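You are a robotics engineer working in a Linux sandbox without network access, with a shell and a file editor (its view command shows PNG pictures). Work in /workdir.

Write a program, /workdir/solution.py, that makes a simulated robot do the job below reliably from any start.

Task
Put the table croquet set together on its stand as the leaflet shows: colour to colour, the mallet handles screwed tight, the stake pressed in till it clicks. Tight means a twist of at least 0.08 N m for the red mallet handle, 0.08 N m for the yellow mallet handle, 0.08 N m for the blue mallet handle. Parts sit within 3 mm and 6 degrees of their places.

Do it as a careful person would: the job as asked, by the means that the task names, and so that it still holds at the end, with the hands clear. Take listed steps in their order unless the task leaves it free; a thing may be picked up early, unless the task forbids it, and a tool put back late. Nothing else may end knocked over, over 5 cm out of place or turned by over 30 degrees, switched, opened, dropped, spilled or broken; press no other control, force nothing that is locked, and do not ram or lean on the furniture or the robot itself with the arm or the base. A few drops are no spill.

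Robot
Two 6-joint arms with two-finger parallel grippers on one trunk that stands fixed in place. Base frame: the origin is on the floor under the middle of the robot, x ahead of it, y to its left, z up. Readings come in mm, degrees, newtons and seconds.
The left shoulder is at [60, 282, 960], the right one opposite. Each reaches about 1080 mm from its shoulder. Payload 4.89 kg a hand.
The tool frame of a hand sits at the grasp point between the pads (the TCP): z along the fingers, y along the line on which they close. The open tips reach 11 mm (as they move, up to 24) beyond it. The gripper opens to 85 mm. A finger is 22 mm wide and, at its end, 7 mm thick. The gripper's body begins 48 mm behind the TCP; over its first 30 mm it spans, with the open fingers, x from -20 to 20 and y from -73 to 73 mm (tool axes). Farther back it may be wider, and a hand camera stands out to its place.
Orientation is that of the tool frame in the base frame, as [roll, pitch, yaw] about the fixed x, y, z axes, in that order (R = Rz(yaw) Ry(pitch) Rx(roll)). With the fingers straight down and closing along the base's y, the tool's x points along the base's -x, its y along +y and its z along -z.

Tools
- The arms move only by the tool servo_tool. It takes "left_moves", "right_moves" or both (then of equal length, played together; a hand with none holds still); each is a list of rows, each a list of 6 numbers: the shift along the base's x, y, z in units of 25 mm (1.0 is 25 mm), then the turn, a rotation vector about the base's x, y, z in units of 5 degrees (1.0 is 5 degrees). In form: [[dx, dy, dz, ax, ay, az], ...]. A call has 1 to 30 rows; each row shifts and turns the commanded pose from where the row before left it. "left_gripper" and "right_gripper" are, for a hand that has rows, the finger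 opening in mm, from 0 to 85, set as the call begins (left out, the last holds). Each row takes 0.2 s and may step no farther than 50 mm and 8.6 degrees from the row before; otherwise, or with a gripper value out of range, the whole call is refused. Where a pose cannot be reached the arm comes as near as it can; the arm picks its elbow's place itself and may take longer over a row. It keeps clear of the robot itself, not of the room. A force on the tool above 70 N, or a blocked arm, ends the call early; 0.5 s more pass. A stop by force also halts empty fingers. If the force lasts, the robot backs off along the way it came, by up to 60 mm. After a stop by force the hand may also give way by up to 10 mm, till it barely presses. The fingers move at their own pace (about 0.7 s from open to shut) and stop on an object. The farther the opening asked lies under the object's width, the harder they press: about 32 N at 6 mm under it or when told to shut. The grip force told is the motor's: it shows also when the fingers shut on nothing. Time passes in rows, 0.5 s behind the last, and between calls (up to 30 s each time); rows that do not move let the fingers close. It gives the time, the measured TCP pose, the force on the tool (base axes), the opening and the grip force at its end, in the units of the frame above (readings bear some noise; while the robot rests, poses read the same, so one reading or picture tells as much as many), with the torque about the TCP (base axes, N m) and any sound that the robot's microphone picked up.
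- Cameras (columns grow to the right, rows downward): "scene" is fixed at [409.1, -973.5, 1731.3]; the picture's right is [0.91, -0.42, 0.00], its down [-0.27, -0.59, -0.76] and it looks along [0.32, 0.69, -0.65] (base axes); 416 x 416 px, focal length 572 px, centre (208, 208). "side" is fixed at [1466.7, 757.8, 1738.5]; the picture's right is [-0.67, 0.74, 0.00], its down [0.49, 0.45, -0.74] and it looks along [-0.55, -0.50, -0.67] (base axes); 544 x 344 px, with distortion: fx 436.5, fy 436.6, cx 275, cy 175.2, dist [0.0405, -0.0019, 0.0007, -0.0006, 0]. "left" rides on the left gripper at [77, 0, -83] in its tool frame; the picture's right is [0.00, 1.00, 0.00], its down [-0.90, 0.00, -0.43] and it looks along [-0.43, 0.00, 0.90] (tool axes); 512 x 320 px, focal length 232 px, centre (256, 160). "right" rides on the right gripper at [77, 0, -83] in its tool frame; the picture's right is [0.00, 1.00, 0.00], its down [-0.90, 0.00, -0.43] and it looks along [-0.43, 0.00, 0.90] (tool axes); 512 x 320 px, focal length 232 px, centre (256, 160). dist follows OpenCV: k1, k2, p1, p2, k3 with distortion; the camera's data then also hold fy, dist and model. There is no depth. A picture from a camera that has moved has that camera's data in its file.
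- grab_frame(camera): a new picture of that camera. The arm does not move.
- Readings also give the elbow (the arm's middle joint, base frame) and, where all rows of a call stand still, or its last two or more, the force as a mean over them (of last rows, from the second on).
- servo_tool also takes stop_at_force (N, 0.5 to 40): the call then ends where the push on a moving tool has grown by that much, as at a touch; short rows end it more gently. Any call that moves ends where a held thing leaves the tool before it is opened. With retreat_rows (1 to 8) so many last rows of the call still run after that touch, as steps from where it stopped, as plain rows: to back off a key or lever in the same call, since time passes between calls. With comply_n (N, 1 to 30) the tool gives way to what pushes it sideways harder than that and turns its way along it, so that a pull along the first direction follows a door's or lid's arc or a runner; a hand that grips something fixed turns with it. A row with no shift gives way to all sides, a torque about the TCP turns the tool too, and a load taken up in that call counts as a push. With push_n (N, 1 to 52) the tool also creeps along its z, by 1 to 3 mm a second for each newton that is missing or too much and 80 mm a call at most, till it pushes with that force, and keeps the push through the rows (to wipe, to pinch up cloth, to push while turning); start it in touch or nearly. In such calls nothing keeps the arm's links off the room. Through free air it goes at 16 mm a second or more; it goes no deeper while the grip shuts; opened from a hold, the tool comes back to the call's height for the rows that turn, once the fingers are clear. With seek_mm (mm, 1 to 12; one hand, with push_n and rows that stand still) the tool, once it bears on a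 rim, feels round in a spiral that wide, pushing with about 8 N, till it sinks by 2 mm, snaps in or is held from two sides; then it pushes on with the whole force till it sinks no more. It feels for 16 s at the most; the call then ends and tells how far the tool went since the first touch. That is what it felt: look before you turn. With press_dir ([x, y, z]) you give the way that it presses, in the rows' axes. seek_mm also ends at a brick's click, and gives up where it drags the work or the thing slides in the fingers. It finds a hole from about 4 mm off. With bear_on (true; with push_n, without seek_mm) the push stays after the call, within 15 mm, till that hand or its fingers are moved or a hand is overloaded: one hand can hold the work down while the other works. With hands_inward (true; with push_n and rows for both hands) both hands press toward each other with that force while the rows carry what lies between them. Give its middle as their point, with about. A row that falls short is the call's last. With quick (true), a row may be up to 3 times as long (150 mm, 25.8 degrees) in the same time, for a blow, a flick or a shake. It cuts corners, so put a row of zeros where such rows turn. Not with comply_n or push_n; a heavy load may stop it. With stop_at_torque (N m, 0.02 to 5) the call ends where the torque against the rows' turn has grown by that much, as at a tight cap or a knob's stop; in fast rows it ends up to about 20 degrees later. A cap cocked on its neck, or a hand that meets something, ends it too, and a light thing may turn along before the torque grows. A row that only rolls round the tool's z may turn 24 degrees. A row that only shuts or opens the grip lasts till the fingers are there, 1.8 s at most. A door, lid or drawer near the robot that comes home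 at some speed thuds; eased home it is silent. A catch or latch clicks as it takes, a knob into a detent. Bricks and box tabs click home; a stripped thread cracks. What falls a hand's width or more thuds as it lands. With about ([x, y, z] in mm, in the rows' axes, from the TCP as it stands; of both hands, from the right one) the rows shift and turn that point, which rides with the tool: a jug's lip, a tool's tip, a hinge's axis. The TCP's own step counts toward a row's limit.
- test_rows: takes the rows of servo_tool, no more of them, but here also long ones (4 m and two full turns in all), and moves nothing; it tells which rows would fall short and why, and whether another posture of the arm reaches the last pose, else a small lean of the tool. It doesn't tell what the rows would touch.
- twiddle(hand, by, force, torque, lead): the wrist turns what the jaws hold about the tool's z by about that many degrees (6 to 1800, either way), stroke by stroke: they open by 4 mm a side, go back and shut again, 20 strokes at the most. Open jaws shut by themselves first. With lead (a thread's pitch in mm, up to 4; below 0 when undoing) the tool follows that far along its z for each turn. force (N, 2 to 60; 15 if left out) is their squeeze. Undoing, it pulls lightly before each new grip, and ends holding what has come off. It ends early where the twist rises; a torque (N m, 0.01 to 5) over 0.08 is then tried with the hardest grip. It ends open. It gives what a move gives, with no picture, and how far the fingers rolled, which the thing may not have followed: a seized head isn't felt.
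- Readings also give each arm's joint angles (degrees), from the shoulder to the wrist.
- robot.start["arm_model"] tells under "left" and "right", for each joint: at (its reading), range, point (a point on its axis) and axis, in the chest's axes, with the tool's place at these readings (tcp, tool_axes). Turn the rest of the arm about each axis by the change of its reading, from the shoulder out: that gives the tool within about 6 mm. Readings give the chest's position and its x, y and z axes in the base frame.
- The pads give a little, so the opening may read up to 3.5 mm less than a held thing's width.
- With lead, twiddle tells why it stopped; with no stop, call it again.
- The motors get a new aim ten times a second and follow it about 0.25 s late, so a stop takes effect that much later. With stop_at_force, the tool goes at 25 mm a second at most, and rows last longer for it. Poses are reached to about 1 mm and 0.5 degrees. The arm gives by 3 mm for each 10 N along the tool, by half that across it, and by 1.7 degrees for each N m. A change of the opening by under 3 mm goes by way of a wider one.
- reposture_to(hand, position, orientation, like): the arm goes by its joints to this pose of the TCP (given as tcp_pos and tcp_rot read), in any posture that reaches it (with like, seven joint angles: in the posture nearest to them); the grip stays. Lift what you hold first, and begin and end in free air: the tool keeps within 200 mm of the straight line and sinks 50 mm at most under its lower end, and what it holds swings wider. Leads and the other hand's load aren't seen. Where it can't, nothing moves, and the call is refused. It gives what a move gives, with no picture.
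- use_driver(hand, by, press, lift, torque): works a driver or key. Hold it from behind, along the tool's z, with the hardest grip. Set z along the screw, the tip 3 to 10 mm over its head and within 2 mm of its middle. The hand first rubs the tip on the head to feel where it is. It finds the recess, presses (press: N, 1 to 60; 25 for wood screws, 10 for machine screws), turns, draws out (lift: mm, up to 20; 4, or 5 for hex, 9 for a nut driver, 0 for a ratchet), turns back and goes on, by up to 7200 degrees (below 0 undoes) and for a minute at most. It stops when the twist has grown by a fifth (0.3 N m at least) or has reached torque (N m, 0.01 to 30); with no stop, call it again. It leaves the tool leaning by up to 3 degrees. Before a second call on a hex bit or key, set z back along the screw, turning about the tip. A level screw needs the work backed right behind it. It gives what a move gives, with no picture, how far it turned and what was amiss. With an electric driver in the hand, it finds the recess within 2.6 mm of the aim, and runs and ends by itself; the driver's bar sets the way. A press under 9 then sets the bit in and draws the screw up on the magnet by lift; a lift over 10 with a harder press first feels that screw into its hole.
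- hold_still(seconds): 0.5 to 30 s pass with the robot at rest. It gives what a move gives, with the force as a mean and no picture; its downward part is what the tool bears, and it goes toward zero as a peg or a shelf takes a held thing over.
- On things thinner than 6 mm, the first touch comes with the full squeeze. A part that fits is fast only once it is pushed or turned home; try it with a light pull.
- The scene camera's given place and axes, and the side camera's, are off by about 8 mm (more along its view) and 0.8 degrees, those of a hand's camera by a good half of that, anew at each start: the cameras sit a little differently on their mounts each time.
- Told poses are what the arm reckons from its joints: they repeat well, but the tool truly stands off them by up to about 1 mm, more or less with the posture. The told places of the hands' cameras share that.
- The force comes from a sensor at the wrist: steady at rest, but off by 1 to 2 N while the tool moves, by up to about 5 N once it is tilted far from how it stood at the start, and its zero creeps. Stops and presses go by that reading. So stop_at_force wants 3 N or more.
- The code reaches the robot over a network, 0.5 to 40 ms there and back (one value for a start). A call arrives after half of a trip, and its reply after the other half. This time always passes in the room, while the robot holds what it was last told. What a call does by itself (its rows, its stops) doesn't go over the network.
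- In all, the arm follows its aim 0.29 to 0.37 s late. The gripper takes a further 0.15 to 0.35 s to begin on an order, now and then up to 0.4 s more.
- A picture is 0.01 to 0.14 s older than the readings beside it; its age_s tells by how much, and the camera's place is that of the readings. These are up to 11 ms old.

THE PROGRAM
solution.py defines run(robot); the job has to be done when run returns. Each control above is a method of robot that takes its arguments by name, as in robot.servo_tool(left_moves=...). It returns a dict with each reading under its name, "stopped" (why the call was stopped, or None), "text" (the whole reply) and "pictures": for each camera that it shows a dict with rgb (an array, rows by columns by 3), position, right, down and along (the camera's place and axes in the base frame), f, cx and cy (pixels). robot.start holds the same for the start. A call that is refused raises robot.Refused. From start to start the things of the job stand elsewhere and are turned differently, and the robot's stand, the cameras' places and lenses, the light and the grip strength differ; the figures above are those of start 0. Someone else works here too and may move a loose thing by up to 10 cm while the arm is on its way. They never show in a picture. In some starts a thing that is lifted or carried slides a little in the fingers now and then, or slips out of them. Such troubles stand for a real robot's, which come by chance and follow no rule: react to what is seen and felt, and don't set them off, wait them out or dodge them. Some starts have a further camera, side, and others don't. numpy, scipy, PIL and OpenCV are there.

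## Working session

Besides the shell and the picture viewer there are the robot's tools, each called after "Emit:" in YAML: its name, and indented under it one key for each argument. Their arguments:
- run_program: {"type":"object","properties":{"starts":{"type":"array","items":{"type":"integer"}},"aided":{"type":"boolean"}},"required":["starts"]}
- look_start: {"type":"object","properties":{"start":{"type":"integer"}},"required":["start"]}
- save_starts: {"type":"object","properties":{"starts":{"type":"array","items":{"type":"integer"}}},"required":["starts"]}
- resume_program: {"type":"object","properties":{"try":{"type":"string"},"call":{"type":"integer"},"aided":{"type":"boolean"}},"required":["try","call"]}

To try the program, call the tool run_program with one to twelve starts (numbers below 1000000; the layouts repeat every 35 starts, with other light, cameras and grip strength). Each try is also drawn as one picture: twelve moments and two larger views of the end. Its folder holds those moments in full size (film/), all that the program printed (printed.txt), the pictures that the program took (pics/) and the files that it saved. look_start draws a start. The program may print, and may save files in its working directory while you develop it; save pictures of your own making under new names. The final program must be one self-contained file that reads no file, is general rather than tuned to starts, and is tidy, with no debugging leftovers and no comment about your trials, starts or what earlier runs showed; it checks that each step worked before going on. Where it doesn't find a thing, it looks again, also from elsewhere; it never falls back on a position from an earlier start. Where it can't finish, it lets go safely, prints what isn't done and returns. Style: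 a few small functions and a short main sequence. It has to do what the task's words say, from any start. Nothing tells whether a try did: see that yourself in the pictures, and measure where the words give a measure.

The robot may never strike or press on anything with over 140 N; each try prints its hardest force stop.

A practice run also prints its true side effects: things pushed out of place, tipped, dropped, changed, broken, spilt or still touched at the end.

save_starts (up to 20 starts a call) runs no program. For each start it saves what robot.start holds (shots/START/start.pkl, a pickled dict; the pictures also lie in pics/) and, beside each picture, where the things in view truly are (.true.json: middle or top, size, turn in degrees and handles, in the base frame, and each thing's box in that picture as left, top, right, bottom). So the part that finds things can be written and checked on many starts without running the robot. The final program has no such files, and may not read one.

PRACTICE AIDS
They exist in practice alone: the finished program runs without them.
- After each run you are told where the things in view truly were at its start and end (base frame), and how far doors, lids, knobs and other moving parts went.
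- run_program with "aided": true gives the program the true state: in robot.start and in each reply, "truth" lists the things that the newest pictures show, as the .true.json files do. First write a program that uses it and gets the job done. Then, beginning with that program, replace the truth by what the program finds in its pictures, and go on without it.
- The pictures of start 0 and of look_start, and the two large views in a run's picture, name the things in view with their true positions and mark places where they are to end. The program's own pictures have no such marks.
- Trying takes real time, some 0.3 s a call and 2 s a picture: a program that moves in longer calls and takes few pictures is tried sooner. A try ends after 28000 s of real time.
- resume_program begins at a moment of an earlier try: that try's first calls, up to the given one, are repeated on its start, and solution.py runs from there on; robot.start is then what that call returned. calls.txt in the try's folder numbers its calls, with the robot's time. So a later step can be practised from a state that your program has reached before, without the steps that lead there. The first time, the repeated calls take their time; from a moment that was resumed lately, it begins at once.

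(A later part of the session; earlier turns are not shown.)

```bash
cd /workdir/dev; cat src/c_motion.py src/d_find.py
```

```text
# ------------------------------------------------------------------ moving

class Arm:
    """One arm with its hand and camera. Both arms share the latest readings."""

    kind = "hand"

    def __init__(self, robot, readings, side):
        self.robot, self.readings, self.side = robot, readings, side
        self.sign = 1 if side == "left" else -1
        self.base = np.array([60, 420 * self.sign, 960.0])
        self.home = shift(660, 460 * self.sign, 1090) @ DOWN
        self.mount, self.tint, self.calibrated = np.eye(4), None, False
        self.load = None    # the part in the fingers and the tool's pose in its frame
        self.width = 0.0    # of what the fingers last closed on
        self.shut = 0.0     # the opening that they were then told

    @property
    def pose(self):
        pose = shift(*self.readings[f"{self.side}_tcp_pos"])
        pose[:3, :3] = Rotation.from_euler("xyz", self.readings[f"{self.side}_tcp_rot"], degrees=True).as_matrix()
        return pose

    @property
    def opening(self):
        return self.readings[f"{self.side}_opening"]

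    @property
    def weight(self):
        return -self.readings[f"{self.side}_force"][2]

    @property
    def blocks(self):
        return finger_blocks(self.opening) + HAND_BLOCKS

    def holds(self):
        """Whether the load is still between the fingers."""
        if self.opening < (self.width + self.shut) / 2:
            self.load = None
        return self.load is not None

    def call(self, control, **arguments):
        try:
            reply = getattr(self.robot, control)(**arguments)
        except self.robot.Refused as refusal:
            raise Trouble(f"{control} was refused: {refusal}") from None
        self.readings.update(reply)
        return reply

    def view(self):
        picture = self.call("grab_frame", camera=self.side)["pictures"][self.side]
        view = View(picture, self.pose, self.opening, self.mount, self.tint)
        self.tint = view.tint
        return view

    def rows(self, rows, opening=None, **options):
        if opening is not None:
            options[f"{self.side}_gripper"] = float(np.clip(opening, 0, 85))
        return self.call("servo_tool", **{f"{self.side}_moves": [list(map(float, row)) for row in rows]}, **options)

    def grip(self, opening):
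        self.rows([np.zeros(6)], opening)

    def clasp(self, width, pressing=False):
        """Close on a thing and tell whether it is there. Wire that lies flat is nipped gently, the tips pressed on the table."""
        self.width, self.shut = width, 2 * pressing
        if pressing:
            self.rows([np.zeros(6)] * 3, push_n=12)
            self.rows([np.zeros(6)] * 8, self.shut, push_n=12)
        else:
            self.grip(0)
        return max(width - 5, (width + self.shut) / 2) < self.opening < width + 3

    def follow(self, poses, opening=None, **options):
        """Pass through poses, a row for each. Gives the last reply."""
        for first in range(0, len(poses), 28):
            way = [self.pose, *poses[first:first + 28]]
            steps = [step(a, b) for a, b in zip(way, way[1:])]
            reply = self.rows([np.r_[d / 25, w / 5] for d, w in steps] + [np.zeros(6)] * 2, opening, **options)
            opening = None
            if self.load and not self.holds():
                raise Trouble("it slipped out of the fingers")
            if reply["stopped"]:
                break
        return reply

    def line(self, goal, pace=20, **options):
        """Go straight to a pose, by rows of at most pace mm."""
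        start = self.pose
        d, w = step(start, goal)
        count = int(max(norm(d) / pace, norm(w) / 6)) + 1
        return self.follow([shift(*start[:3, 3] + d * s) @ turn(*w * s) @ shift(*-start[:3, 3]) @ start
                            for s in np.arange(1, count + 1) / count], **options)

    def settle(self, goal, within=0.6):
        """Go straight to a pose and take out what the arm is off by."""
        for _ in range(3):
            d, w = step(self.pose, goal)
            if max(norm(d), norm(w)) < within:
                return
            self.line(goal)

    def wrist(self, poses):
        """For tool poses: the arm's heading and the axis across it, the wrist's middle and the wrist link's way."""
        middle = poses[:, :3, 3] - 242 * poses[:, :3, 2]
        x, y = (middle - self.base)[:, :2].T
        heading = np.arctan2(y, x) + self.sign * np.arcsin(133 / np.maximum(np.hypot(x, y), 134))
        across = np.c_[-np.sin(heading), np.cos(heading), np.zeros(len(poses))]
        link = np.cross(poses[:, :3, 2], across)
        return heading, across, middle, link / (norm(link, axis=1, keepdims=True) + 1e-9)

    def strain(self, poses):
        """How near tool poses are to the arm's limits: 0 is easy, 1 or more cannot be done."""
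        _, across, middle, link = self.wrist(poses)
        stretch = norm(middle - 100 * link + 133 * self.sign * across - self.base, axis=1)
        roll, sideways = angle(-poses[:, :3, 0], link), abs((poses[:, :3, 2] * across).sum(1))
        return np.max([(stretch - 770) / 40, (380 - stretch) / 60, (roll - 138) / 33, (sideways - 0.6) / 0.3], 0).clip(0)

    def links(self, poses):
        """Spheres along the wrist, the forearm and the upper arm, for each tool pose."""
        _, across, middle, link = self.wrist(poses)
        inward = -133 * self.sign * across
        bend = middle - 100 * link
        way = bend - inward - self.base
        stretch = norm(way, axis=1, keepdims=True)
        along = np.minimum((425 ** 2 - 392 ** 2 + stretch ** 2) / (2 * stretch), 425)
        elbow = self.base + (along * way + np.sqrt(425 ** 2 - along ** 2) * np.cross(way, across)) / stretch
        chain = ((middle, bend, 52), (bend, bend - inward, 52), (bend - inward, elbow, 50), (elbow + inward, self.base + inward, 65))
        return np.stack([np.c_[a + (b - a) * s, np.full(len(a), r)] for a, b, r in chain for s in np.linspace(0, 1, 5)], 1)

    def unfold(self, pose):
        """A pose as position, lean and yaw, the yaw such that it changes smoothly within the wrist's range."""
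        heading, _, _, link = self.wrist(pose[None])
        axis = np.cross(-UP, pose[:3, 2])
        lean = axis / (norm(axis) + 1e-9) * angle(-UP, pose[:3, 2])
        level = turn(*-lean) @ pose @ DOWN
        roll = np.arctan2(link[0] @ pose[:3, 1], -link[0] @ pose[:3, 0])
        near = np.degrees(heading[0] - roll)
        yaw = near + (np.degrees(np.arctan2(level[1, 0], level[0, 0])) - near + 180) % 360 - 180
        return np.r_[pose[:3, 3], lean[:2], yaw]


def fold(points):
    """The poses for rows of position, lean and yaw."""
    zero = np.zeros((len(points), 1))
    rotation = Rotation.from_rotvec(np.c_[points[:, 3:5], zero], degrees=True) * Rotation.from_euler("z", points[:, 5:], degrees=True)
    poses = np.tile(np.eye(4), (len(points), 1, 1))
    poses[:, :3, :3], poses[:, :3, 3] = rotation.as_matrix(), points[:, :3]
    return poses @ DOWN


def extent(change):
    """How many path samples a change of position, lean and yaw takes."""
    return np.maximum(norm(change[..., :3], axis=-1) / 12, norm(change[..., 3:], axis=-1) / 3.5)


def between(*points):
    """Path samples along straight lines through some points, without the first."""
    return np.vstack([np.linspace(a, b, int(extent(b - a)) + 2)[1:] for a, b in zip(points, points[1:])])


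class Bench:
    """The arms and what is known about the things on the table."""

    def __init__(self, robot):
        readings = dict(robot.start)
        self.left, self.right = self.arms = [Arm(robot, readings, side) for side in ("left", "right")]
        self.stand, self.parts = make_stand(), make_parts()
        self.room = None    # for each cell of the table, how far off the nearest thing or edge is
        self.walls = np.array([950.0, 625.0])   # where the leaflet and the furniture to the left may begin
        self.rack = None    # where the handles stood at first
        self.mirages = []   # kinds and places at which a close look found nothing
        self.misses = []    # places at which the fingers did not get hold
        self.rolls = itertools.cycle((90, 180, -90, 180))       # lead to each face of a mallet head in turn
        self.random = np.random.default_rng(0)

    def other(self, arm):
        return self.left if arm is self.right else self.right

    def holder(self):
        return next((arm for arm in self.arms if arm.holds()), None)

    def known(self):
        return [part for part in self.parts if part.pose is not None]

    def seat(self, part):
        return self.stand.pose @ part.seat

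    def set_stand(self, pose):
        for part in self.parts:
            if part.mounted:
                part.pose = pose @ inv(self.stand.pose) @ part.pose
        self.stand.pose = pose

    def set_loose(self, part, pose):
        """Note where a part lies. There is room for the fingers round it."""
        part.pose = pose
        self.walls = np.maximum(self.walls, part.centre()[:2] + (40, 70))

    def clearance(self, arm, poses, opening, ignore=(), floor=TABLE + 35, laden=True):
        """For tool poses, how far the arm and its load stay from everything else."""
        spheres = beads(finger_blocks(opening) + HAND_BLOCKS)
        if arm.load and laden:
            part, hold = arm.load
            load = beads(part.blocks)
            spheres = np.vstack([spheres, np.c_[carried(inv(hold), load[:, :3]), load[:, 3]]])
            ignore = [*ignore, part]
        links = arm.links(poses)
        points = np.concatenate([carried(poses, spheres[:, :3]), links[..., :3]], 1)
        radii = np.r_[spheres[:, 3], links[0, :, 3]]
        x, y, z = np.moveaxis(points, -1, 0)
        walls = np.maximum(np.minimum(self.walls[0] + 0.45 * (z - TABLE) - x, self.walls[1] - y), z - 1005)
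        gaps = np.minimum(walls, radii + 4 * (z - radii - floor))
        for thing in [self.stand, *self.known(), *(other for other in self.arms if other.load and other is not arm)]:
            if thing.pose is not None and thing not in ignore:
                local = carried(inv(thing.pose), points)
                for block in thing.blocks:
                    corner = min(*block[3:], {"stand": 1, "hand": 3, "head": 4}.get(thing.kind, 16))
                    outside = (abs(local - block[:3]) - block[3:] + corner).clip(0)
                    gaps = np.minimum(gaps, np.sqrt((outside ** 2).sum(-1)) - corner)
        return (gaps - radii).min(1)

    def apart(self, arm, poses):
        """For tool poses, how far the two arms stay from each other."""
        def spheres(arm, poses):
            hand = np.concatenate([carried(poses, np.array([[15, 0, -50.0], [20, 0, -130]])), np.full((len(poses), 2, 1), 90)], 2)
            return np.concatenate([hand, arm.links(poses)], 1)
        mine, its = spheres(arm, poses)[:, :, None], spheres(self.other(arm), self.other(arm).pose[None])
        gaps = norm(mine[..., :3] - its[..., :3], axis=-1) - mine[..., 3] - its[..., 3]
        if self.other(arm).load:
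            gaps[:, :2, :2] = np.inf    # the hands meet, and clearance has their true shapes
        return gaps.min((1, 2))

    def route(self, arm, goal, opening):
        """Path samples to a pose that keep clear of everything. Trees of clear lines grow from both ends till they meet."""
        start, end = arm.unfold(arm.pose), arm.unfold(goal)
        ends = fold(np.array([start, end]))
        slack = self.clearance(arm, ends, opening) - 1
        limit, spacing = max(1, arm.strain(ends).max() + 0.02), min(20, self.apart(arm, ends).min() - 5)
        edge = min(640, start[0] - 1, end[0] - 1)       # the way stays over the table

        def fine(points):
            poses = fold(points)
            need = np.min([slack[i] + 2 * (extent(points - point) - 3).clip(0) for i, point in enumerate((start, end))], 0).clip(max=18)
            return (points[:, 0].min() > edge and arm.strain(poses).max() < limit and self.apart(arm, poses).min() > spacing
                    and (self.clearance(arm, poses, opening) >= need).all())

        def joined(a, b):
            return fine(between(a, b)[::-5]) and fine(between(a, b))

        def shortened(chain):
            reached = next(i for i in range(len(chain) - 1, 0, -1) if i == 1 or joined(chain[0], chain[i]))
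            return chain[:1] + (shortened(chain[reached:]) if reached < len(chain) - 1 else chain[-1:])

        def vias():
            for height, point in itertools.product(np.arange(max(start[2], end[2]) + 30, 1140, 30), (start, end)):
                yield np.r_[point[:2], height, point[3:]]
            for scale in np.geomspace(0.5, 2, 2000) * self.random.uniform(0.3, 1, 2000):
                point = start + (end - start) * self.random.uniform(-0.3, 1.3, 2).clip(0, 1).repeat(3)
                yield point + scale * self.random.normal((-40, 0, 120, 0, 0, 0), (70, 70, 60, 10, 10, 15))

        if joined(start, end):
            return between(start, end)
        trees = [[start]], [[end]]
        for via in (via for via in vias() if fine(via[None])):
            chains = [min(tree, key=lambda chain: extent(via - chain[-1])) + [via] for tree in trees]
            reached = [joined(*chain[-2:]) for chain in chains]
            if all(reached):
                return between(*shortened(chains[0] + chains[1][-2::-1]))
            for tree, chain in itertools.compress(zip(trees, chains), reached):
                tree.append(chain)
        raise Trouble("there is no clear way for the arm")

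    def travel(self, arm, goal, opening=None):
        """Take a hand to a pose through free air, the other arm out of the way unless it holds something out."""
        crowded = self.apart(arm, fold(between(arm.unfold(arm.pose), arm.unfold(goal)))).min() < 100
        if crowded and goal is not arm.home and not self.other(arm).load:
            self.park(self.other(arm))
        if opening is not None and opening < arm.opening - 3:
            arm.grip(opening)
        for _ in range(2):
            path = self.route(arm, goal, max(arm.opening, opening or 0))
            stopped = arm.follow(fold(path)[::-2][::-1], opening if opening and opening > arm.opening + 3 else None)["stopped"]
            if "left the tool" not in (stopped or ""):      # that is late word of a slip, and no reason to stay
                break
        if stopped or norm(step(arm.pose, goal)[0]) > 10:
            raise Trouble(f"the {arm.side} arm did not get there ({stopped})")

    def park(self, arm):
        if norm(step(arm.pose, arm.home)[0]) > 10:
            self.travel(arm, arm.home)

    def viewpoint(self, arm, point, distance, yaw=0):
        """A clear pose from which the camera sees a point, near to a distance and to a yaw from the arm's heading."""
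        heading = np.degrees(np.arctan2(*(point - arm.base)[1::-1]))
        options = np.array(list(itertools.product(range(-150, 151, 15), (0, 40, 80, 130), (0, 15, 30), (0, 50, 100))))
        poses = np.array([shift(*point) @ turn(z=heading) @ shift(-back) @ turn(y=-lean) @ turn(z=roll) @ DOWN
                          @ shift(0.33 * (distance + far) - 77, 0, 83 - 0.94 * (distance + far))
                          for roll, far, lean, back in options])
        strain = arm.strain(poses)
        cost = abs(options - (yaw, 0, 0, 0)) @ (0.1, 0.04, 0.15, 0.05) + 3 * strain + 100 * (strain > 0.9)
        best = np.argsort(cost)[:120]
        clear = self.clearance(arm, poses[best], arm.opening) > 18
        if cost[best[clear.argmax()]] > 100 or not clear.any():
            raise Trouble("there is no place to look from")
        return poses[best[clear.argmax()]]

    def look(self, arm, point, distance, yaw=0):
        self.travel(arm, self.viewpoint(arm, point, distance, yaw))
        return arm.view()

    def nearest_arm(self, point):
        return min(self.arms, key=lambda arm: norm(point - arm.base))


# ------------------------------------------------------------------ finding things

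POSTS = {"left": ((680, 100), (800, 300), (680, 480)), "right": ((680, -100), (820, -300), (680, -450))}
SURE, FAIR = 0.4, 0.3       # scores for a thing that may be anywhere and for one that is expected


def scan(bench, offset):
    """For each arm, pictures of its half of the table from above."""
    return {arm: [photograph(bench, arm, shift(*np.add(post, offset), 1090) @ DOWN) for post in POSTS[arm.side]]
            for arm in bench.arms}


def photograph(bench, arm, pose):
    bench.travel(arm, pose, opening=0)
    return arm.view()


def nearest_views(views, point):
    far = [norm(view.camera[:3, 3] - point) + 1000 * (1 - sample(view.open, view.project(point[None]))[0]) for view in views]
    return [view for view, distance in zip(views, far) if distance < 1.75 * min(far)]


def enough(part):
    """The score from which a part counts as found. Thin wire shows poorly from afar."""
    return FAIR if part.kind == "hoop" else SURE


def search(bench, views, part):
    """The best pose at which pictures show a part, and its score."""
    def doubt(poses):
        """For lying on its side, for a place that misled before, and for standing where no rack holds it up."""
        middles, standing = part.centre(poses), upright(poses)
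        misled = np.any([norm(middles - point, axis=-1) < 20 for kind, point in bench.mirages if kind == part.kind], 0)
        if part.kind in ("handle", "stake"):    # the stand has wood and all the colours side by side
            misled = misled | over(bench.stand.pose, middles.reshape(-1, 3)).reshape(standing.shape)
        racked = bench.rack is None or norm(middles - bench.rack, axis=-1) < 270
        return 0.2 * ~standing + 0.4 * misled + {"hoop": 5, "stake": 0.3}.get(part.kind, 0) * (standing > racked)

    stand = None if part is bench.stand else bench.stand.pose
    return max((refine(nearest_views(views, part.anchor(guess)), part, guess) for guess in guesses(views, part, stand, doubt)),
               key=lambda found: (found[1] > enough(part), found[1] - doubt(found[0])), default=(None, 0))


def calibrate(bench, arm, far):
    """Find how a hand's camera sits on its mount, from far and near pictures of the stand."""
    stand = bench.stand
    views = far + [bench.look(arm, stand.pose[:3, 3], 270, yaw) for yaw in (-75, 75)]
    seen = [max(search(bench, [view], stand), refine([view], stand, stand.pose), key=lambda found: found[1]) for view in views]
    seen = [pose if score > FAIR else stand.pose for pose, score in seen]
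    pose, change = fit(views, stand, stand.pose, stand.pose, (12, 12, 0, 0, 0, 3, 5, 5, 7, 0.7, 0.7, 0.7), (12, 6, 3, 2, 2), seen)
    for view in views:
        view.camera = view.camera @ change
    scores = [match([view], stand, pose) for view in views]
    if min(max(scores[:-2]), *scores[-2:]) < 0.45:
        raise Trouble("the pictures of the stand disagree")
    arm.mount, arm.calibrated, stand.pose = change, True, pose


def survey(bench, wanted):
    """Find the stand and the loose parts; look again from elsewhere while a wanted one is missing."""
    missing = [part for part in bench.parts if not part.mounted]
    for offset in ((0, 0), (-30, 70), (30, -70)):
        pictures = scan(bench, offset + bench.random.uniform(-15, 15, 2))
        views = sum(pictures.values(), [])
        pose, score = max((search(bench, [view], bench.stand) for view in views), key=lambda found: found[1])
        if score < FAIR:
            continue
        bench.set_stand(pose)
        for arm, far in pictures.items():
            if not arm.calibrated:
                calibrate(bench, arm, far)
        missing = find_parts(bench, views, missing)
        bench.room = free_room(bench, views)
        review(bench, views)
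        if not set(missing) & set(wanted):
            return
    raise Trouble("it was not found")


def find_parts(bench, views, parts):
    """Find parts, the big ones first, leaving out of the pictures what is explained. Gives those not found."""
    for part in parts:
        part.pose = None
    for part in parts:
        pose, score = in_seat(bench, nearest_views(views, bench.seat(part)[:3, 3]), part)
        if score > SURE and part.kind != "head":
            part.pose, part.mounted = pose, True
    views = [view.without(bench.known()) for view in views]
    loose = [part for part in parts if not part.mounted]
    for part in sorted(loose, key=lambda part: part.kind in ("ball", "stake", "hoop")):
        pose, score = search(bench, views, part)
        if score > enough(part):
            part.pose = pose
            views = [view.without([part]) for view in views]
            if part.kind in ("head", "ball", "handle"):     # hoops and the stake are too easily mistaken from afar
                bench.set_loose(part, pose)
            if bench.rack is None and part.kind == "handle":
                bench.rack = part.centre()
    hoops = [part for part in bench.parts if part.kind == "hoop" and not part.mounted]
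    poses = sorted((hoop.pose for hoop in hoops), key=lambda pose: 1e9 if pose is None else norm(step(pose, bench.stand.pose)[0]))
    for hoop, pose in zip(hoops, poses):
        hoop.pose = pose
    return [part for part in bench.parts if part.pose is None]


def review(bench, views):
    """Put balls and hoops back on the list that no longer show in their seats."""
    for part in bench.parts:
        if part.done and part.kind in ("ball", "hoop"):
            part.done = in_seat(bench, nearest_views(views, part.centre()), part)[1] > 0.2


def free_room(bench, views):
    """For each 5 mm cell of the table, the distance to the nearest thing or edge, the stand aside."""
    grid = table_grid(5)
    free = np.max([sample(view.paint["table"] * view.open, view.project(grid)) for view in views], 0) > 0.5
    free = free & (grid[..., 0] < bench.walls[0]) | over(bench.stand.pose, grid, 12)
    free = cv2.morphologyEx(np.uint8(free), cv2.MORPH_CLOSE, np.ones((2, 2), np.uint8))
    edge = int(np.median(free.argmax(0)))
    free[max(edge - 5, 0):edge + 2] = 1     # a corner of the stand may stand out a little over the near edge
    for part in bench.known():
        if not part.mounted:
            spheres = beads(part.blocks)
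            middles = carried(part.pose, spheres[:, :3])
            free[(norm(grid[..., None, :2] - middles[:, :2], axis=-1) < spheres[:, 3] + 2).any(-1)] = 0
    return 5 * cv2.distanceTransform(np.pad(free, 1), cv2.DIST_L2, 5)[1:-1, 1:-1]


def see(bench, view, part):
    """Take the place of the stand or of a loose part from a close picture. It may have been moved a little way."""
    rest = view.without([other for other in bench.known() if other is not part])
    probes = carried(part.pose, np.array([point for point, _ in part.probes], float))
    if part is bench.stand and sample(rest.open, rest.project(probes)).sum() < 6:       # only a corner of it shows
        return bench.set_stand(fit([rest], part, part.pose, part.pose, (3, 3, 0, 0, 0, 0.5), (6, 3, 2))[0])
    pose, score = refine([rest if part is bench.stand else view], part, part.pose)
    if score < 0.55:
        found, better = search(bench, [rest], part)
        if better > score + 0.05 and norm(part.centre(found) - part.centre()) < 140:
            pose, score = found, better
    if score < FAIR + 0.05:
        bench.mirages.append((part.kind, part.centre()))
        raise Trouble(f"the {part.kind} is not where it was")
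    if part is bench.stand:
        bench.set_stand(pose)
    else:
        bench.set_loose(part, pose)


def locate(bench, part):
    """Take the height and the slant of a loose part from close pictures from two sides."""
    arm, views, seen = bench.nearest_arm(part.centre()), [], []
    for yaw in (-60, 60):
        views.append(bench.look(arm, part.centre(), 220, yaw))
        see(bench, views[-1], part)
        seen.append(part.pose)
    part.pose = fit(views, part, part.pose, shift(*part.centre()), (10, 10, 10, 8, 8, 8), (5, 4, 2, 2), seen)[0]


def see_load(arm, view):
    """Take from a picture how a part sits between the fingers. Most likely it has not slid."""
    part, hold = arm.load
    pinch, pose = view.tool @ shift(z=10), view.tool @ inv(hold)
    along, _, height = (hold @ shift(z=20))[:3, 3]
    if part.kind == "hoop" and abs(along) > 12:     # held by a leg, it may have swung about that
        leg = pose @ shift(21 * np.sign(along), 0, height)
        part.pose = likeliest([view], part, [fit([view], part, leg @ turn(z=swung) @ inv(leg) @ pose, leg, (1, 1, 3, 3, 3, 10), (8, 4, 2, 2))[0]
                                             for swung in (0, -20, 20, -40, 40)])[0]
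    elif part.kind == "hoop":
        part.pose = pose @ shift(*leg_tip(view, pose))
    else:
        turns = np.array({"ball": (0, 0, 0), "head": (0.3, 0.4, 0.7)}.get(part.kind, (0.3, 1, 0.7)))
        poses = [fit([view], part, pose, pinch, (1, 0.4, 1, *turns), (4, 2, 2))[0]]
        for slid, swung in itertools.product((0, 9), (0, -8, 8) if turns[1] >= 1 else (0,)):
            start = pinch @ shift(z=slid) @ turn(y=swung) @ inv(pinch) @ pose
            poses.append(fit([view], part, start, pinch, (2, 0.4, 4, *turns * (1, 4, 2)), (10, 5, 2, 2))[0])
        pose, score = likeliest([view], part, poses, 0.13)
        part.pose = pose if score > FAIR else poses[0]
    arm.load = part, inv(part.pose) @ view.tool


def in_seat(bench, views, part):
    """The pose and score of a part in its seat, moved only as the seat lets it."""
    snug = (0.5, 0.5, 0.5, 0.3, 0.3, 0.5)
    ways = {"handle": [(shift(z=-9), snug, 3), (shift(), (0.5, 0.5, 1, 2, 2, 0), 12)],
            "hoop": [(turn(x=lean), (0.5, 0.5, 0.5, 4, 0.5, 0.5), 5) for lean in (0, -5, 5)],
            "stake": [(shift(), snug, 3), (shift(z=8), (0.5, 0.5, 3, 1, 1, 0), 6)]}.get(part.kind, [(shift(), snug, 2)])
    seat = bench.seat(part)
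    views = [view.without([other for other in bench.known() if other is not part and
                           norm(other.centre() - view.camera[:3, 3]) < norm(part.centre(seat) - view.camera[:3, 3])]) for view in views]
    return likeliest(views, part, [fit(views, part, seat @ start, seat, spread, (reach, 2, 2))[0] for start, spread, reach in ways])


def check(bench, view, part):
    """Make sure from a close picture that a part is in its seat. Gives its pose in the seat's frame."""
    see(bench, view, bench.stand)
    part.pose, score = in_seat(bench, [view], part)
    part.mounted = score > FAIR and (part.kind != "head" or shows_hole(view, part.pose))
    if not part.mounted:
        raise Trouble("it does not sit in its place")
    return inv(bench.seat(part)) @ part.pose
```

```bash
cd /workdir/dev; cat src/e_job.py
```

```text
# ------------------------------------------------------------------ taking and placing

LIFT, BACK = 45, 70
PLAY = {"hoop": 18, "stand": 12}    # how much wider than a part the fingers let go, where that is not 8
SINK = {"head": (1.5, 7, 8), "ball": (1, 4, 5), "handle": (-2, 2.5, 4), "hoop": (2, 11, 8), "stake": (-4, 9, 20)}
# over a part's seat: the height to lower it to, the height from which it is in, and the force to stop at


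def fallen(bench, part):
    return not upright(part.pose) and not bench.holder()


def nested(bench, part):
    """Whether a loose head lies about its cradle, from whose colour it does not stand out."""
    return part.kind == "head" and not bench.holder() and norm(part.centre() - part.centre(bench.seat(part))) < 30


def best_tool(bench, arm, part, pose, hold, opening, ignore=()):
    """The cheapest way to have a hold on a part at a pose, as cost and twin."""
    tools = pose @ part.twins @ hold
    stages = np.stack([tools, tools @ shift(z=-BACK / 2), tools @ shift(z=-BACK), shift(z=LIFT) @ tools], 1)
    if bench.holder() not in (None, arm, *ignore):      # out of the other hand, it is not lifted
        stages[:, 3] = tools
    strain = arm.strain(stages.reshape(-1, 4, 4)).reshape(-1, 4).max(1)
    cost = 8 * strain + angle(tools[:, :3, 2], -UP) / 7 + angle(-tools[:, :3, 0], arm.wrist(tools)[3]) / 40
    cost += 25 * sum(norm(tools[:, :3, 3] - place, axis=1) < 11 for place in bench.misses)
    cost[strain >= 1] = np.inf
    floor = TABLE + 20 if part is bench.stand else part.points(pose)[:, 2].min()
    usable = np.isfinite(cost)
    if usable.any():
        gap = bench.clearance(arm, stages[usable].reshape(-1, 4, 4), opening, [part, *ignore], np.clip(floor, TABLE, TABLE + 20), False)
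        gap = gap.reshape(-1, 4).min(1)
        cost[usable] += np.where(gap > 0, 1.5 * (10 - gap).clip(0), np.inf)
    return cost.min(), part.twins[cost.argmin()]


def placing(bench, arm, part, goal, hold, width):
    """The cheapest way to put a part at a goal with a hold, as cost and twin. What stands on the stand goes along with it."""
    riders = [other for other in bench.parts if other.mounted and part is bench.stand]
    return best_tool(bench, arm, part, goal, hold, width + PLAY.get(part.kind, 8), [bench.other(arm), *riders])


def choices(bench, part, goal):
    """The ways to take a part next, as (cost, arm, hold, width): best such as lead to its goal, else catches."""
    giver = bench.holder()
    arms = [arm for arm in bench.arms if arm is not giver]
    ways = [(cost + placing(bench, arm, part, goal, hold, width)[0], arm, hold, width)
            for arm in arms for hold, width, cost in part.grips if not fallen(bench, part)]
    ways = [way for way in ways if np.isfinite(way[0])]
    if not (giver and ways):
        ways += [(cost + 100, arm, hold, width) for arm in arms for hold, width, cost in part.catches]
    return sorted(ways, key=lambda way: way[0])


def plan(bench, part, ways):
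    """The arm, the hold, the width and the finger opening with which a part is best taken, or None."""
    best = np.inf, None
    for (cost, arm, hold, width), play in itertools.product(ways, (8,) if fallen(bench, part) else (18, 8)):
        cost += (18 - play) / 2 + norm(part.centre() - arm.base) / 50
        if cost < best[0]:
            taking, twin = best_tool(bench, arm, part, part.pose, hold, width + play)
            best = min(best, (cost + taking, (arm, twin @ hold, width, width + play)), key=lambda option: option[0])
    return best[1]


def hold_out(bench, giver, ways):
    """Hold a part out, leaning toward the other hand, so that this can take it in one of some ways."""
    part, hold = giver.load
    taker = bench.other(giver)
    points = bench.random.uniform((650, -250, 880, 10, -45, 0), (780, 250, 1080, 80, 15, 360), (3000, 6))
    tools = fold(points * (1, 1, 1, -giver.sign, 1, 1))
    holds = np.array([twin @ way[2] for way in ways[:12] for twin in part.twins[::1 + len(part.twins) // 12]])
    takes = (tools[:, None] @ inv(hold) @ holds).reshape(-1, 4, 4)
    hard = taker.strain(takes) + angle(takes[:, :3, 2], np.array([0.3, -0.6 * taker.sign, -0.74])) / 60
    cost = 2 * giver.strain(tools) + hard.reshape(len(tools), -1).min(1) + (points[:, 2] + abs(points[:, 1])) / 500
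    best = np.argsort(cost)[:300]
    clear = np.minimum(bench.clearance(giver, tools[best], giver.opening) - 30, 1 - giver.strain(tools[best])) > 0
    for tool in tools[best[clear][:20]]:
        part.pose = tool @ inv(hold)
        if plan(bench, part, ways[:12]):
            bench.travel(giver, tool)
            return see_load(giver, giver.view())
    raise Trouble("it cannot be handed over")


def approach(bench, part, goal):
    """Bring a suitable hand in front of a part, and see that the part lies as was thought. Gives the plan."""
    giver = bench.holder()
    if fallen(bench, part):
        locate(bench, part)
    for attempt in range(6):
        ways = choices(bench, part, goal)
        if giver and (attempt == 0 or not plan(bench, part, ways)):
            hold_out(bench, giver, ways)
        chosen = plan(bench, part, ways)
        if chosen:
            arm, hold, _, opening = chosen
            bench.travel(arm, part.pose @ hold @ shift(z=-BACK), opening)
            study(bench, arm.view(), part)
            if max(map(norm, step(arm.pose @ shift(z=BACK), part.pose @ hold))) < 9 + 3 * attempt:
                return chosen
        elif not giver:
            if attempt > 1:
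                break
            locate(bench, part)
    raise Trouble("no way was found to take it")


def study(bench, view, part):
    """Take from a close picture how a part lies. A head that shows no hole has it on another face."""
    giver = bench.holder()
    if nested(bench, part):
        part.pose = fit([view], part, part.pose, part.pose, (2, 4, 0, 0, 0, 3))[0]
        return
    if giver or fallen(bench, part):
        part.pose = fit([view], part, part.pose, shift(*part.centre()), (2, 2, 2 if giver else 0.5, 0.4, 0.4, 0.4), (7, 4, 2))[0]
    else:
        see(bench, view, part)
    sight = view.camera[:3, 3] - part.centre()
    if part.kind == "head" and part.pose[:3, 2] @ sight > 0.6 * norm(sight) and not shows_hole(view, part.pose):
        part.pose = part.pose @ turn(x=next(bench.rolls))
    if giver:
        giver.load = part, inv(part.pose) @ giver.pose


def grasp(bench, part, goal):
    """Close the fingers on a part. Gives the arm, its hold, and the weight that it felt with the hand empty."""
    for _ in range(2):
        arm, hold, width, opening = approach(bench, part, goal)
        tool = part.pose @ hold
        arm.line(tool @ shift(z=-40))
        tare = arm.weight
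        flat = part.kind == "hoop" and fallen(bench, part)      # for wire that lies flat, the tips go down till they touch
        touched = arm.line(tool @ shift(z=7 * flat), stop_at_force=6)["stopped"]
        if norm(step(arm.pose, tool)[0]) < (12 if fallen(bench, part) else 4) and arm.clasp(width, bool(flat and touched)):
            return arm, inv(part.pose) @ arm.pose, tare
        bench.misses.append(tool[:3, 3])
        withdraw(arm, opening)
    raise Trouble("the fingers did not close on it")


def withdraw(arm, opening):
    """Let go and draw the hand straight back."""
    arm.load = None
    arm.grip(opening)
    arm.settle(arm.pose @ shift(z=-BACK), within=5)


def take(bench, part):
    """Take a part out of the other hand, or lift it from where it lies, making sure that nothing comes along."""
    giver = bench.holder()
    arm, hold, tare = grasp(bench, part, bench.seat(part))
    arm.load, tool = (part, hold), arm.pose
    if giver:
        withdraw(giver, giver.width + 18)
        return bench.park(giver)
    arm.line(shift(z=28) @ tool, pace=10)
    if arm.weight - tare > 2.7:
        arm.line(tool, pace=5, stop_at_force=8)
        withdraw(arm, arm.width + 8)
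        raise Trouble("it is stuck")
    arm.line(shift(z=LIFT) @ tool)


def pick(bench, part):
    """Get a part into a hand that can put it in its seat. Gives the arm."""
    for _ in range(4):
        arm = bench.holder()
        if arm and arm.load[1][2, 2] < -0.4:
            cost, twin = placing(bench, arm, part, bench.seat(part), arm.load[1], arm.width)
            if np.isfinite(cost):
                arm.load = part, twin @ arm.load[1]
                return arm
        take(bench, part)
    raise Trouble("its place cannot be reached")


def sound(bench, arm):
    """Feel how far a hoop has slid down in the fingers, by setting its legs on the stand beside their holes."""
    part, hold = arm.load
    tool = bench.seat(part) @ shift(y=-10) @ hold
    arm.line(shift(z=LIFT) @ tool)
    arm.line(shift(z=-10) @ tool, pace=3, stop_at_force=4)
    arm.load = part, shift(z=arm.pose[2, 3] - tool[2, 3]) @ hold
    arm.line(shift(z=LIFT) @ arm.pose)


def line_up(bench, arm, part):
    """Bring a held part over its seat, looking at both. Gives the tool's pose at the seat."""
    sounded = False
    beside = shift(y=-10 * (part.kind == "hoop"))       # in line with the other hoops, its tip would not show against them
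    for attempt in range(7):
        hold = arm.load[1]
        above = shift(z=LIFT) @ bench.seat(part) @ beside @ hold
        off = max(map(norm, step(arm.pose, above)))
        if attempt and off < 3:
            return bench.seat(part) @ hold
        if off > 25:
            bench.travel(arm, above)
        else:
            arm.line(above)
        view = arm.view()
        see_load(arm, view)
        see(bench, view, bench.stand)
        if part.kind == "hoop" and abs(arm.load[1][0, 3] - hold[0, 3]) > 2.2 and not sounded:   # a picture does not tell down from along
            sound(bench, arm)
            sounded = True
    raise Trouble("it could not be lined up with its place")


def place(bench, arm, part):
    """Lower a held part into its seat and let go. Where it stands on the rim, try a little to each side."""
    height, entered, force = SINK[part.kind]
    for aside in ((0, 0), (1.8, 0), (-1.8, 0), (0, 1.8), (0, -1.8)):
        tool = line_up(bench, arm, part)
        tool[:3, 3] += bench.stand.pose[:3, :2] @ aside
        arm.settle(shift(z=22) @ tool)
        part.clicked = "snap" in arm.line(shift(z=height) @ tool, pace=4, stop_at_force=force)["text"]
        if arm.pose[2, 3] - tool[2, 3] < entered:
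            part.pose, part.mounted = bench.seat(part), True
            return withdraw(arm, arm.width + PLAY.get(part.kind, 8))
        arm.line(shift(z=22) @ tool)
    raise Trouble("it did not go in")


def put_down(bench, arm):
    """Lower what a hand holds onto a free spot of the table, and let go."""
    part, hold = arm.load
    depth = max(24, part.points(inv(hold))[:, 2].max())
    spots = table_grid(5).reshape(-1, 3)
    tools = np.tile(DOWN, (len(spots), 1, 1))
    tools[:, :3, 3] = spots + (depth + 60) * UP
    merit = bench.room.ravel().clip(max=110) * ~over(bench.stand.pose, spots, 70) - abs(spots[:, 1]) / 20 - 100 * arm.strain(tools)
    bench.travel(arm, tools[merit.argmax()])
    arm.line(shift(z=-68) @ arm.pose, stop_at_force=4)
    withdraw(arm, arm.width + 18)
    part.pose = None


def clear_cradle(bench, part):
    """Take a head that lies about its cradle as well as it can be seen there, and lay it on the table."""
    yaw = np.degrees(np.arctan2(part.pose[1, 0], part.pose[0, 0]))
    part.pose = shift(*part.centre()[:2], bench.seat(part)[2, 3]) @ turn(z=yaw)
    take(bench, part)
    put_down(bench, bench.holder())
    survey(bench, [part])


# ------------------------------------------------------------------ the stand

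def overreach(bench, part, stands):
    """For poses of the stand, how hard it is to get at a part's seat: 0 is easy, 1 or more can hardly be done."""
    def easiest(arms, grips):
        twins = spins(min(len(part.twins), 8))
        holds = np.array([twin @ hold for hold, _, cost in grips if cost <= 2 for twin in twins])
        if part.kind in ("hoop", "stake"):      # the camera and the wrist have to stay away from the handles
            holds = holds[carried(holds, np.array([[82, 0, -93.0], [0, 0, -150]]))[..., 1].max(1) < 60]
        tools = (stands[:, None] @ part.seat @ holds @ shift(z=-BACK)).reshape(-1, 4, 4)
        return np.min([(arm.strain(tools) + angle(tools[:, :3, 2], -UP) / 60).reshape(len(stands), -1) for arm in arms], (0, 2))

    hard = easiest([bench.nearest_arm(part.centre())], part.grips)
    return np.maximum(hard, easiest(bench.arms, part.touches)) if part.touches else hard


def best_slide(bench, parts):
    """Poses along a free way over the table that brings some parts' seats into easier reach; none if there is no such way."""
    moves = np.array(list(itertools.product(range(-180, 41, 15), range(-180, 181, 15), range(-63, 64, 9))), float)
    ways = np.array([[shift(*move[:2] * share) @ bench.stand.pose @ turn(z=move[2] * share) for share in (0.25, 0.5, 0.75, 1)]
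                     for move in moves])
    rim = np.array([(u, v, 0) for u in np.linspace(-135, 135, 19) for v in np.linspace(-77, 77, 11)])
    free = (sample(bench.room, (carried(ways, rim)[..., 1::-1] - WORK_AREA[0, ::-1]) / 5) > 7).all((1, 2))
    ends = np.array([bench.stand.pose, *ways[free, -1]])
    hard = {part: overreach(bench, part, ends).clip(0.4) for part in bench.known() if not part.mounted}
    cost = 200 * np.max([hard[part] for part in parts if part in hard], 0) + 60 * np.max(list(hard.values()), 0)
    best = np.argmin(cost + np.r_[-15, abs(moves[free]) @ (0.1, 0.1, 0.25)])
    return ways[free][best - 1] if best else []


def bring_stand_near(bench, part):
    """Slide the stand over the table while seats are beyond reach; for the last time before the handles go in."""
    for _ in range(3):
        parts = [other for other in bench.known() if not other.mounted and part.kind in (other.kind, "handle")]
        if max(overreach(bench, other, bench.stand.pose[None])[0] for other in parts) < 0.8:
            return
        survey(bench, [part])
        way = best_slide(bench, parts)
        if not len(way):
            return
        arm, hold, _ = grasp(bench, bench.stand, way[-1])
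        for pose in way:
            if arm.line(pose @ hold, pace=6, stop_at_force=25)["stopped"]:
                break
        bench.set_stand(arm.pose @ inv(hold))
        withdraw(arm, arm.width + PLAY["stand"])
        see(bench, arm.view(), bench.stand)


# ------------------------------------------------------------------ finishing

def confirm(bench, part):
    """Make sure that a part is in its seat, from where the hand is if that is near. Gives its pose in the seat's frame."""
    point = part.centre(bench.seat(part))
    near = [arm for arm in bench.arms if norm(arm.pose[:3, 3] - point) < 130]
    return check(bench, near[0].view() if near else bench.look(bench.nearest_arm(point), point, 200), part)


def hover(bench, part):
    """Bring a hand over a part on the stand, to work on it. Gives the arm and its pose in the seat's frame."""
    options = []
    for arm, (hold, opening, cost) in itertools.product(bench.arms, part.touches):
        effort, twin = best_tool(bench, arm, part, bench.seat(part), hold, opening)
        options.append((effort + cost + 5 * (norm(arm.pose[:3, 3] - part.centre()) > 250), arm, twin @ hold, opening))
    cost, arm, hold, opening = min(options, key=lambda option: option[0])
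    if not np.isfinite(cost):
        raise Trouble("no hand can get at it")
    bench.travel(arm, bench.seat(part) @ hold @ shift(z=-BACK), opening)
    return arm, hold


def screw_tight(bench, part):
    """Turn a handle home till the twist has risen well over what is asked."""
    arm, hold = hover(bench, part)
    height = check(bench, arm.view(), part)[2, 3]
    arm.line(shift(z=height) @ bench.seat(part) @ hold, stop_at_force=6)
    for _ in range(4):
        stopped = arm.call("twiddle", hand=arm.side, by=720, force=20, lead=3, torque=0.13)["stopped"] or ""
        if stopped:
            break
    withdraw(arm, 34)
    twist = re.search(r"([\d.]+) N m", stopped)
    tight = float(twist[1]) >= 0.1 if twist else "torque asked" in stopped
    if check(bench, arm.view(), part)[2, 3] > -4.5 or not tight:
        raise Trouble(f"it is not screwed home ({stopped})")


def straighten(bench, part):
    """Nudge the top of a leaning hoop just past upright, where it stays."""
    arm, hold = hover(bench, part)
    push, before = 12.8, 0
    for _ in range(7):
        lean = np.degrees(check(bench, arm.view(), part)[1, 2])
        if abs(lean) < 3:
            return
        push += 0.9 * np.sign(lean * before)
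        seat, before = bench.seat(part), lean
        arm.line(seat @ hold, stop_at_force=4)
        arm.line(seat @ shift(y=-push * np.sign(lean)) @ hold, pace=2)
        arm.line(seat @ hold, pace=3)
        arm.line(seat @ hold @ shift(z=-BACK))
    raise Trouble("it still leans")


def press_home(bench, part):
    """Press on the stake's top with closed fingers, unless it has clicked already."""
    if not part.clicked:
        arm, hold = hover(bench, part)
        check(bench, arm.view(), part)
        seat = bench.seat(part)
        part.clicked = "snap" in arm.line(shift(z=-12) @ seat @ hold, pace=4, stop_at_force=25)["text"]
        arm.line(seat @ hold @ shift(z=-BACK))
    if confirm(bench, part)[2, 3] > 2 and not part.clicked:
        raise Trouble("it did not click")


FINISH = {"head": confirm, "ball": confirm, "handle": screw_tight, "hoop": straighten, "stake": press_home}


# ------------------------------------------------------------------ the job

PATIENCE = 6    # failures after which a part is given up


def install(bench, part):
    """Bring one part from wherever it is to its finished state."""
    if part.pose is None:
        survey(bench, [part] if bench.room is not None else bench.parts)
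    if not part.mounted:
        if nested(bench, part):
            clear_cradle(bench, part)
        if part.kind in ("head", "ball", "handle") and not bench.holder():
            bring_stand_near(bench, part)
        place(bench, pick(bench, part), part)
    FINISH[part.kind](bench, part)
    part.done = True


def recover(bench, part):
    """After a failure, take a fresh look. A part that is still held gets one more try before it is put down."""
    arm = bench.holder()
    if arm and part.failures % 2:
        return see(bench, bench.look(arm, bench.stand.centre(), 330), bench.stand)
    if arm:
        put_down(bench, arm)
    survey(bench, [part])


def attempt(step, name, *arguments):
    """Do a step and tell whether it worked."""
    try:
        step(*arguments)
    except Trouble as trouble:
        print(f"{name}: {trouble}")
        return False
    return True


def next_part(bench):
    """The first part of the leaflet that is still to do and not given up. A handle needs its head."""
    places = [tuple(part.seat[:2, 3]) for part in bench.parts]
    return next((part for part, spot in zip(bench.parts, places) if not part.done and part.failures < PATIENCE
                 and (part.kind != "handle" or bench.parts[places.index(spot)].done)), None)


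def inspect(bench):
    """Look at the stand from two sides, and put each part that seems amiss back on the list."""
    middle = bench.stand.pose[:3, 3] + 60 * UP
    views = [bench.look(bench.nearest_arm(middle), middle, 300, yaw) for yaw in (-75, 75)]
    see(bench, views[0], bench.stand)
    for part in bench.parts:
        if part.done and part.kind != "head":       # a handle that stands right tells of its head
            pose, score = in_seat(bench, views, part)
            part.done = score > SURE and angle(pose[:3, 2], UP) < 3.5


def assemble(bench):
    while part := bench.holder().load[0] if bench.holder() else next_part(bench):
        if not attempt(install, part.name, bench, part):
            part.failures += 1
            attempt(recover, part.name, bench, part)
        if part.failures >= PATIENCE and bench.holder():
            withdraw(bench.holder(), 85)


def run(robot):
    bench = Bench(robot)
    assemble(bench)
    for _ in range(3):
        if any(part.done for part in bench.parts) and attempt(inspect, "inspection", bench) and not next_part(bench):
            break
        assemble(bench)
    for arm in bench.arms:
        attempt(bench.park, f"{arm.side} arm", arm)
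    missing = [part.name for part in bench.parts if not part.done]
    print("Not done: " + ", ".join(missing) if missing else "The set is together.")
```

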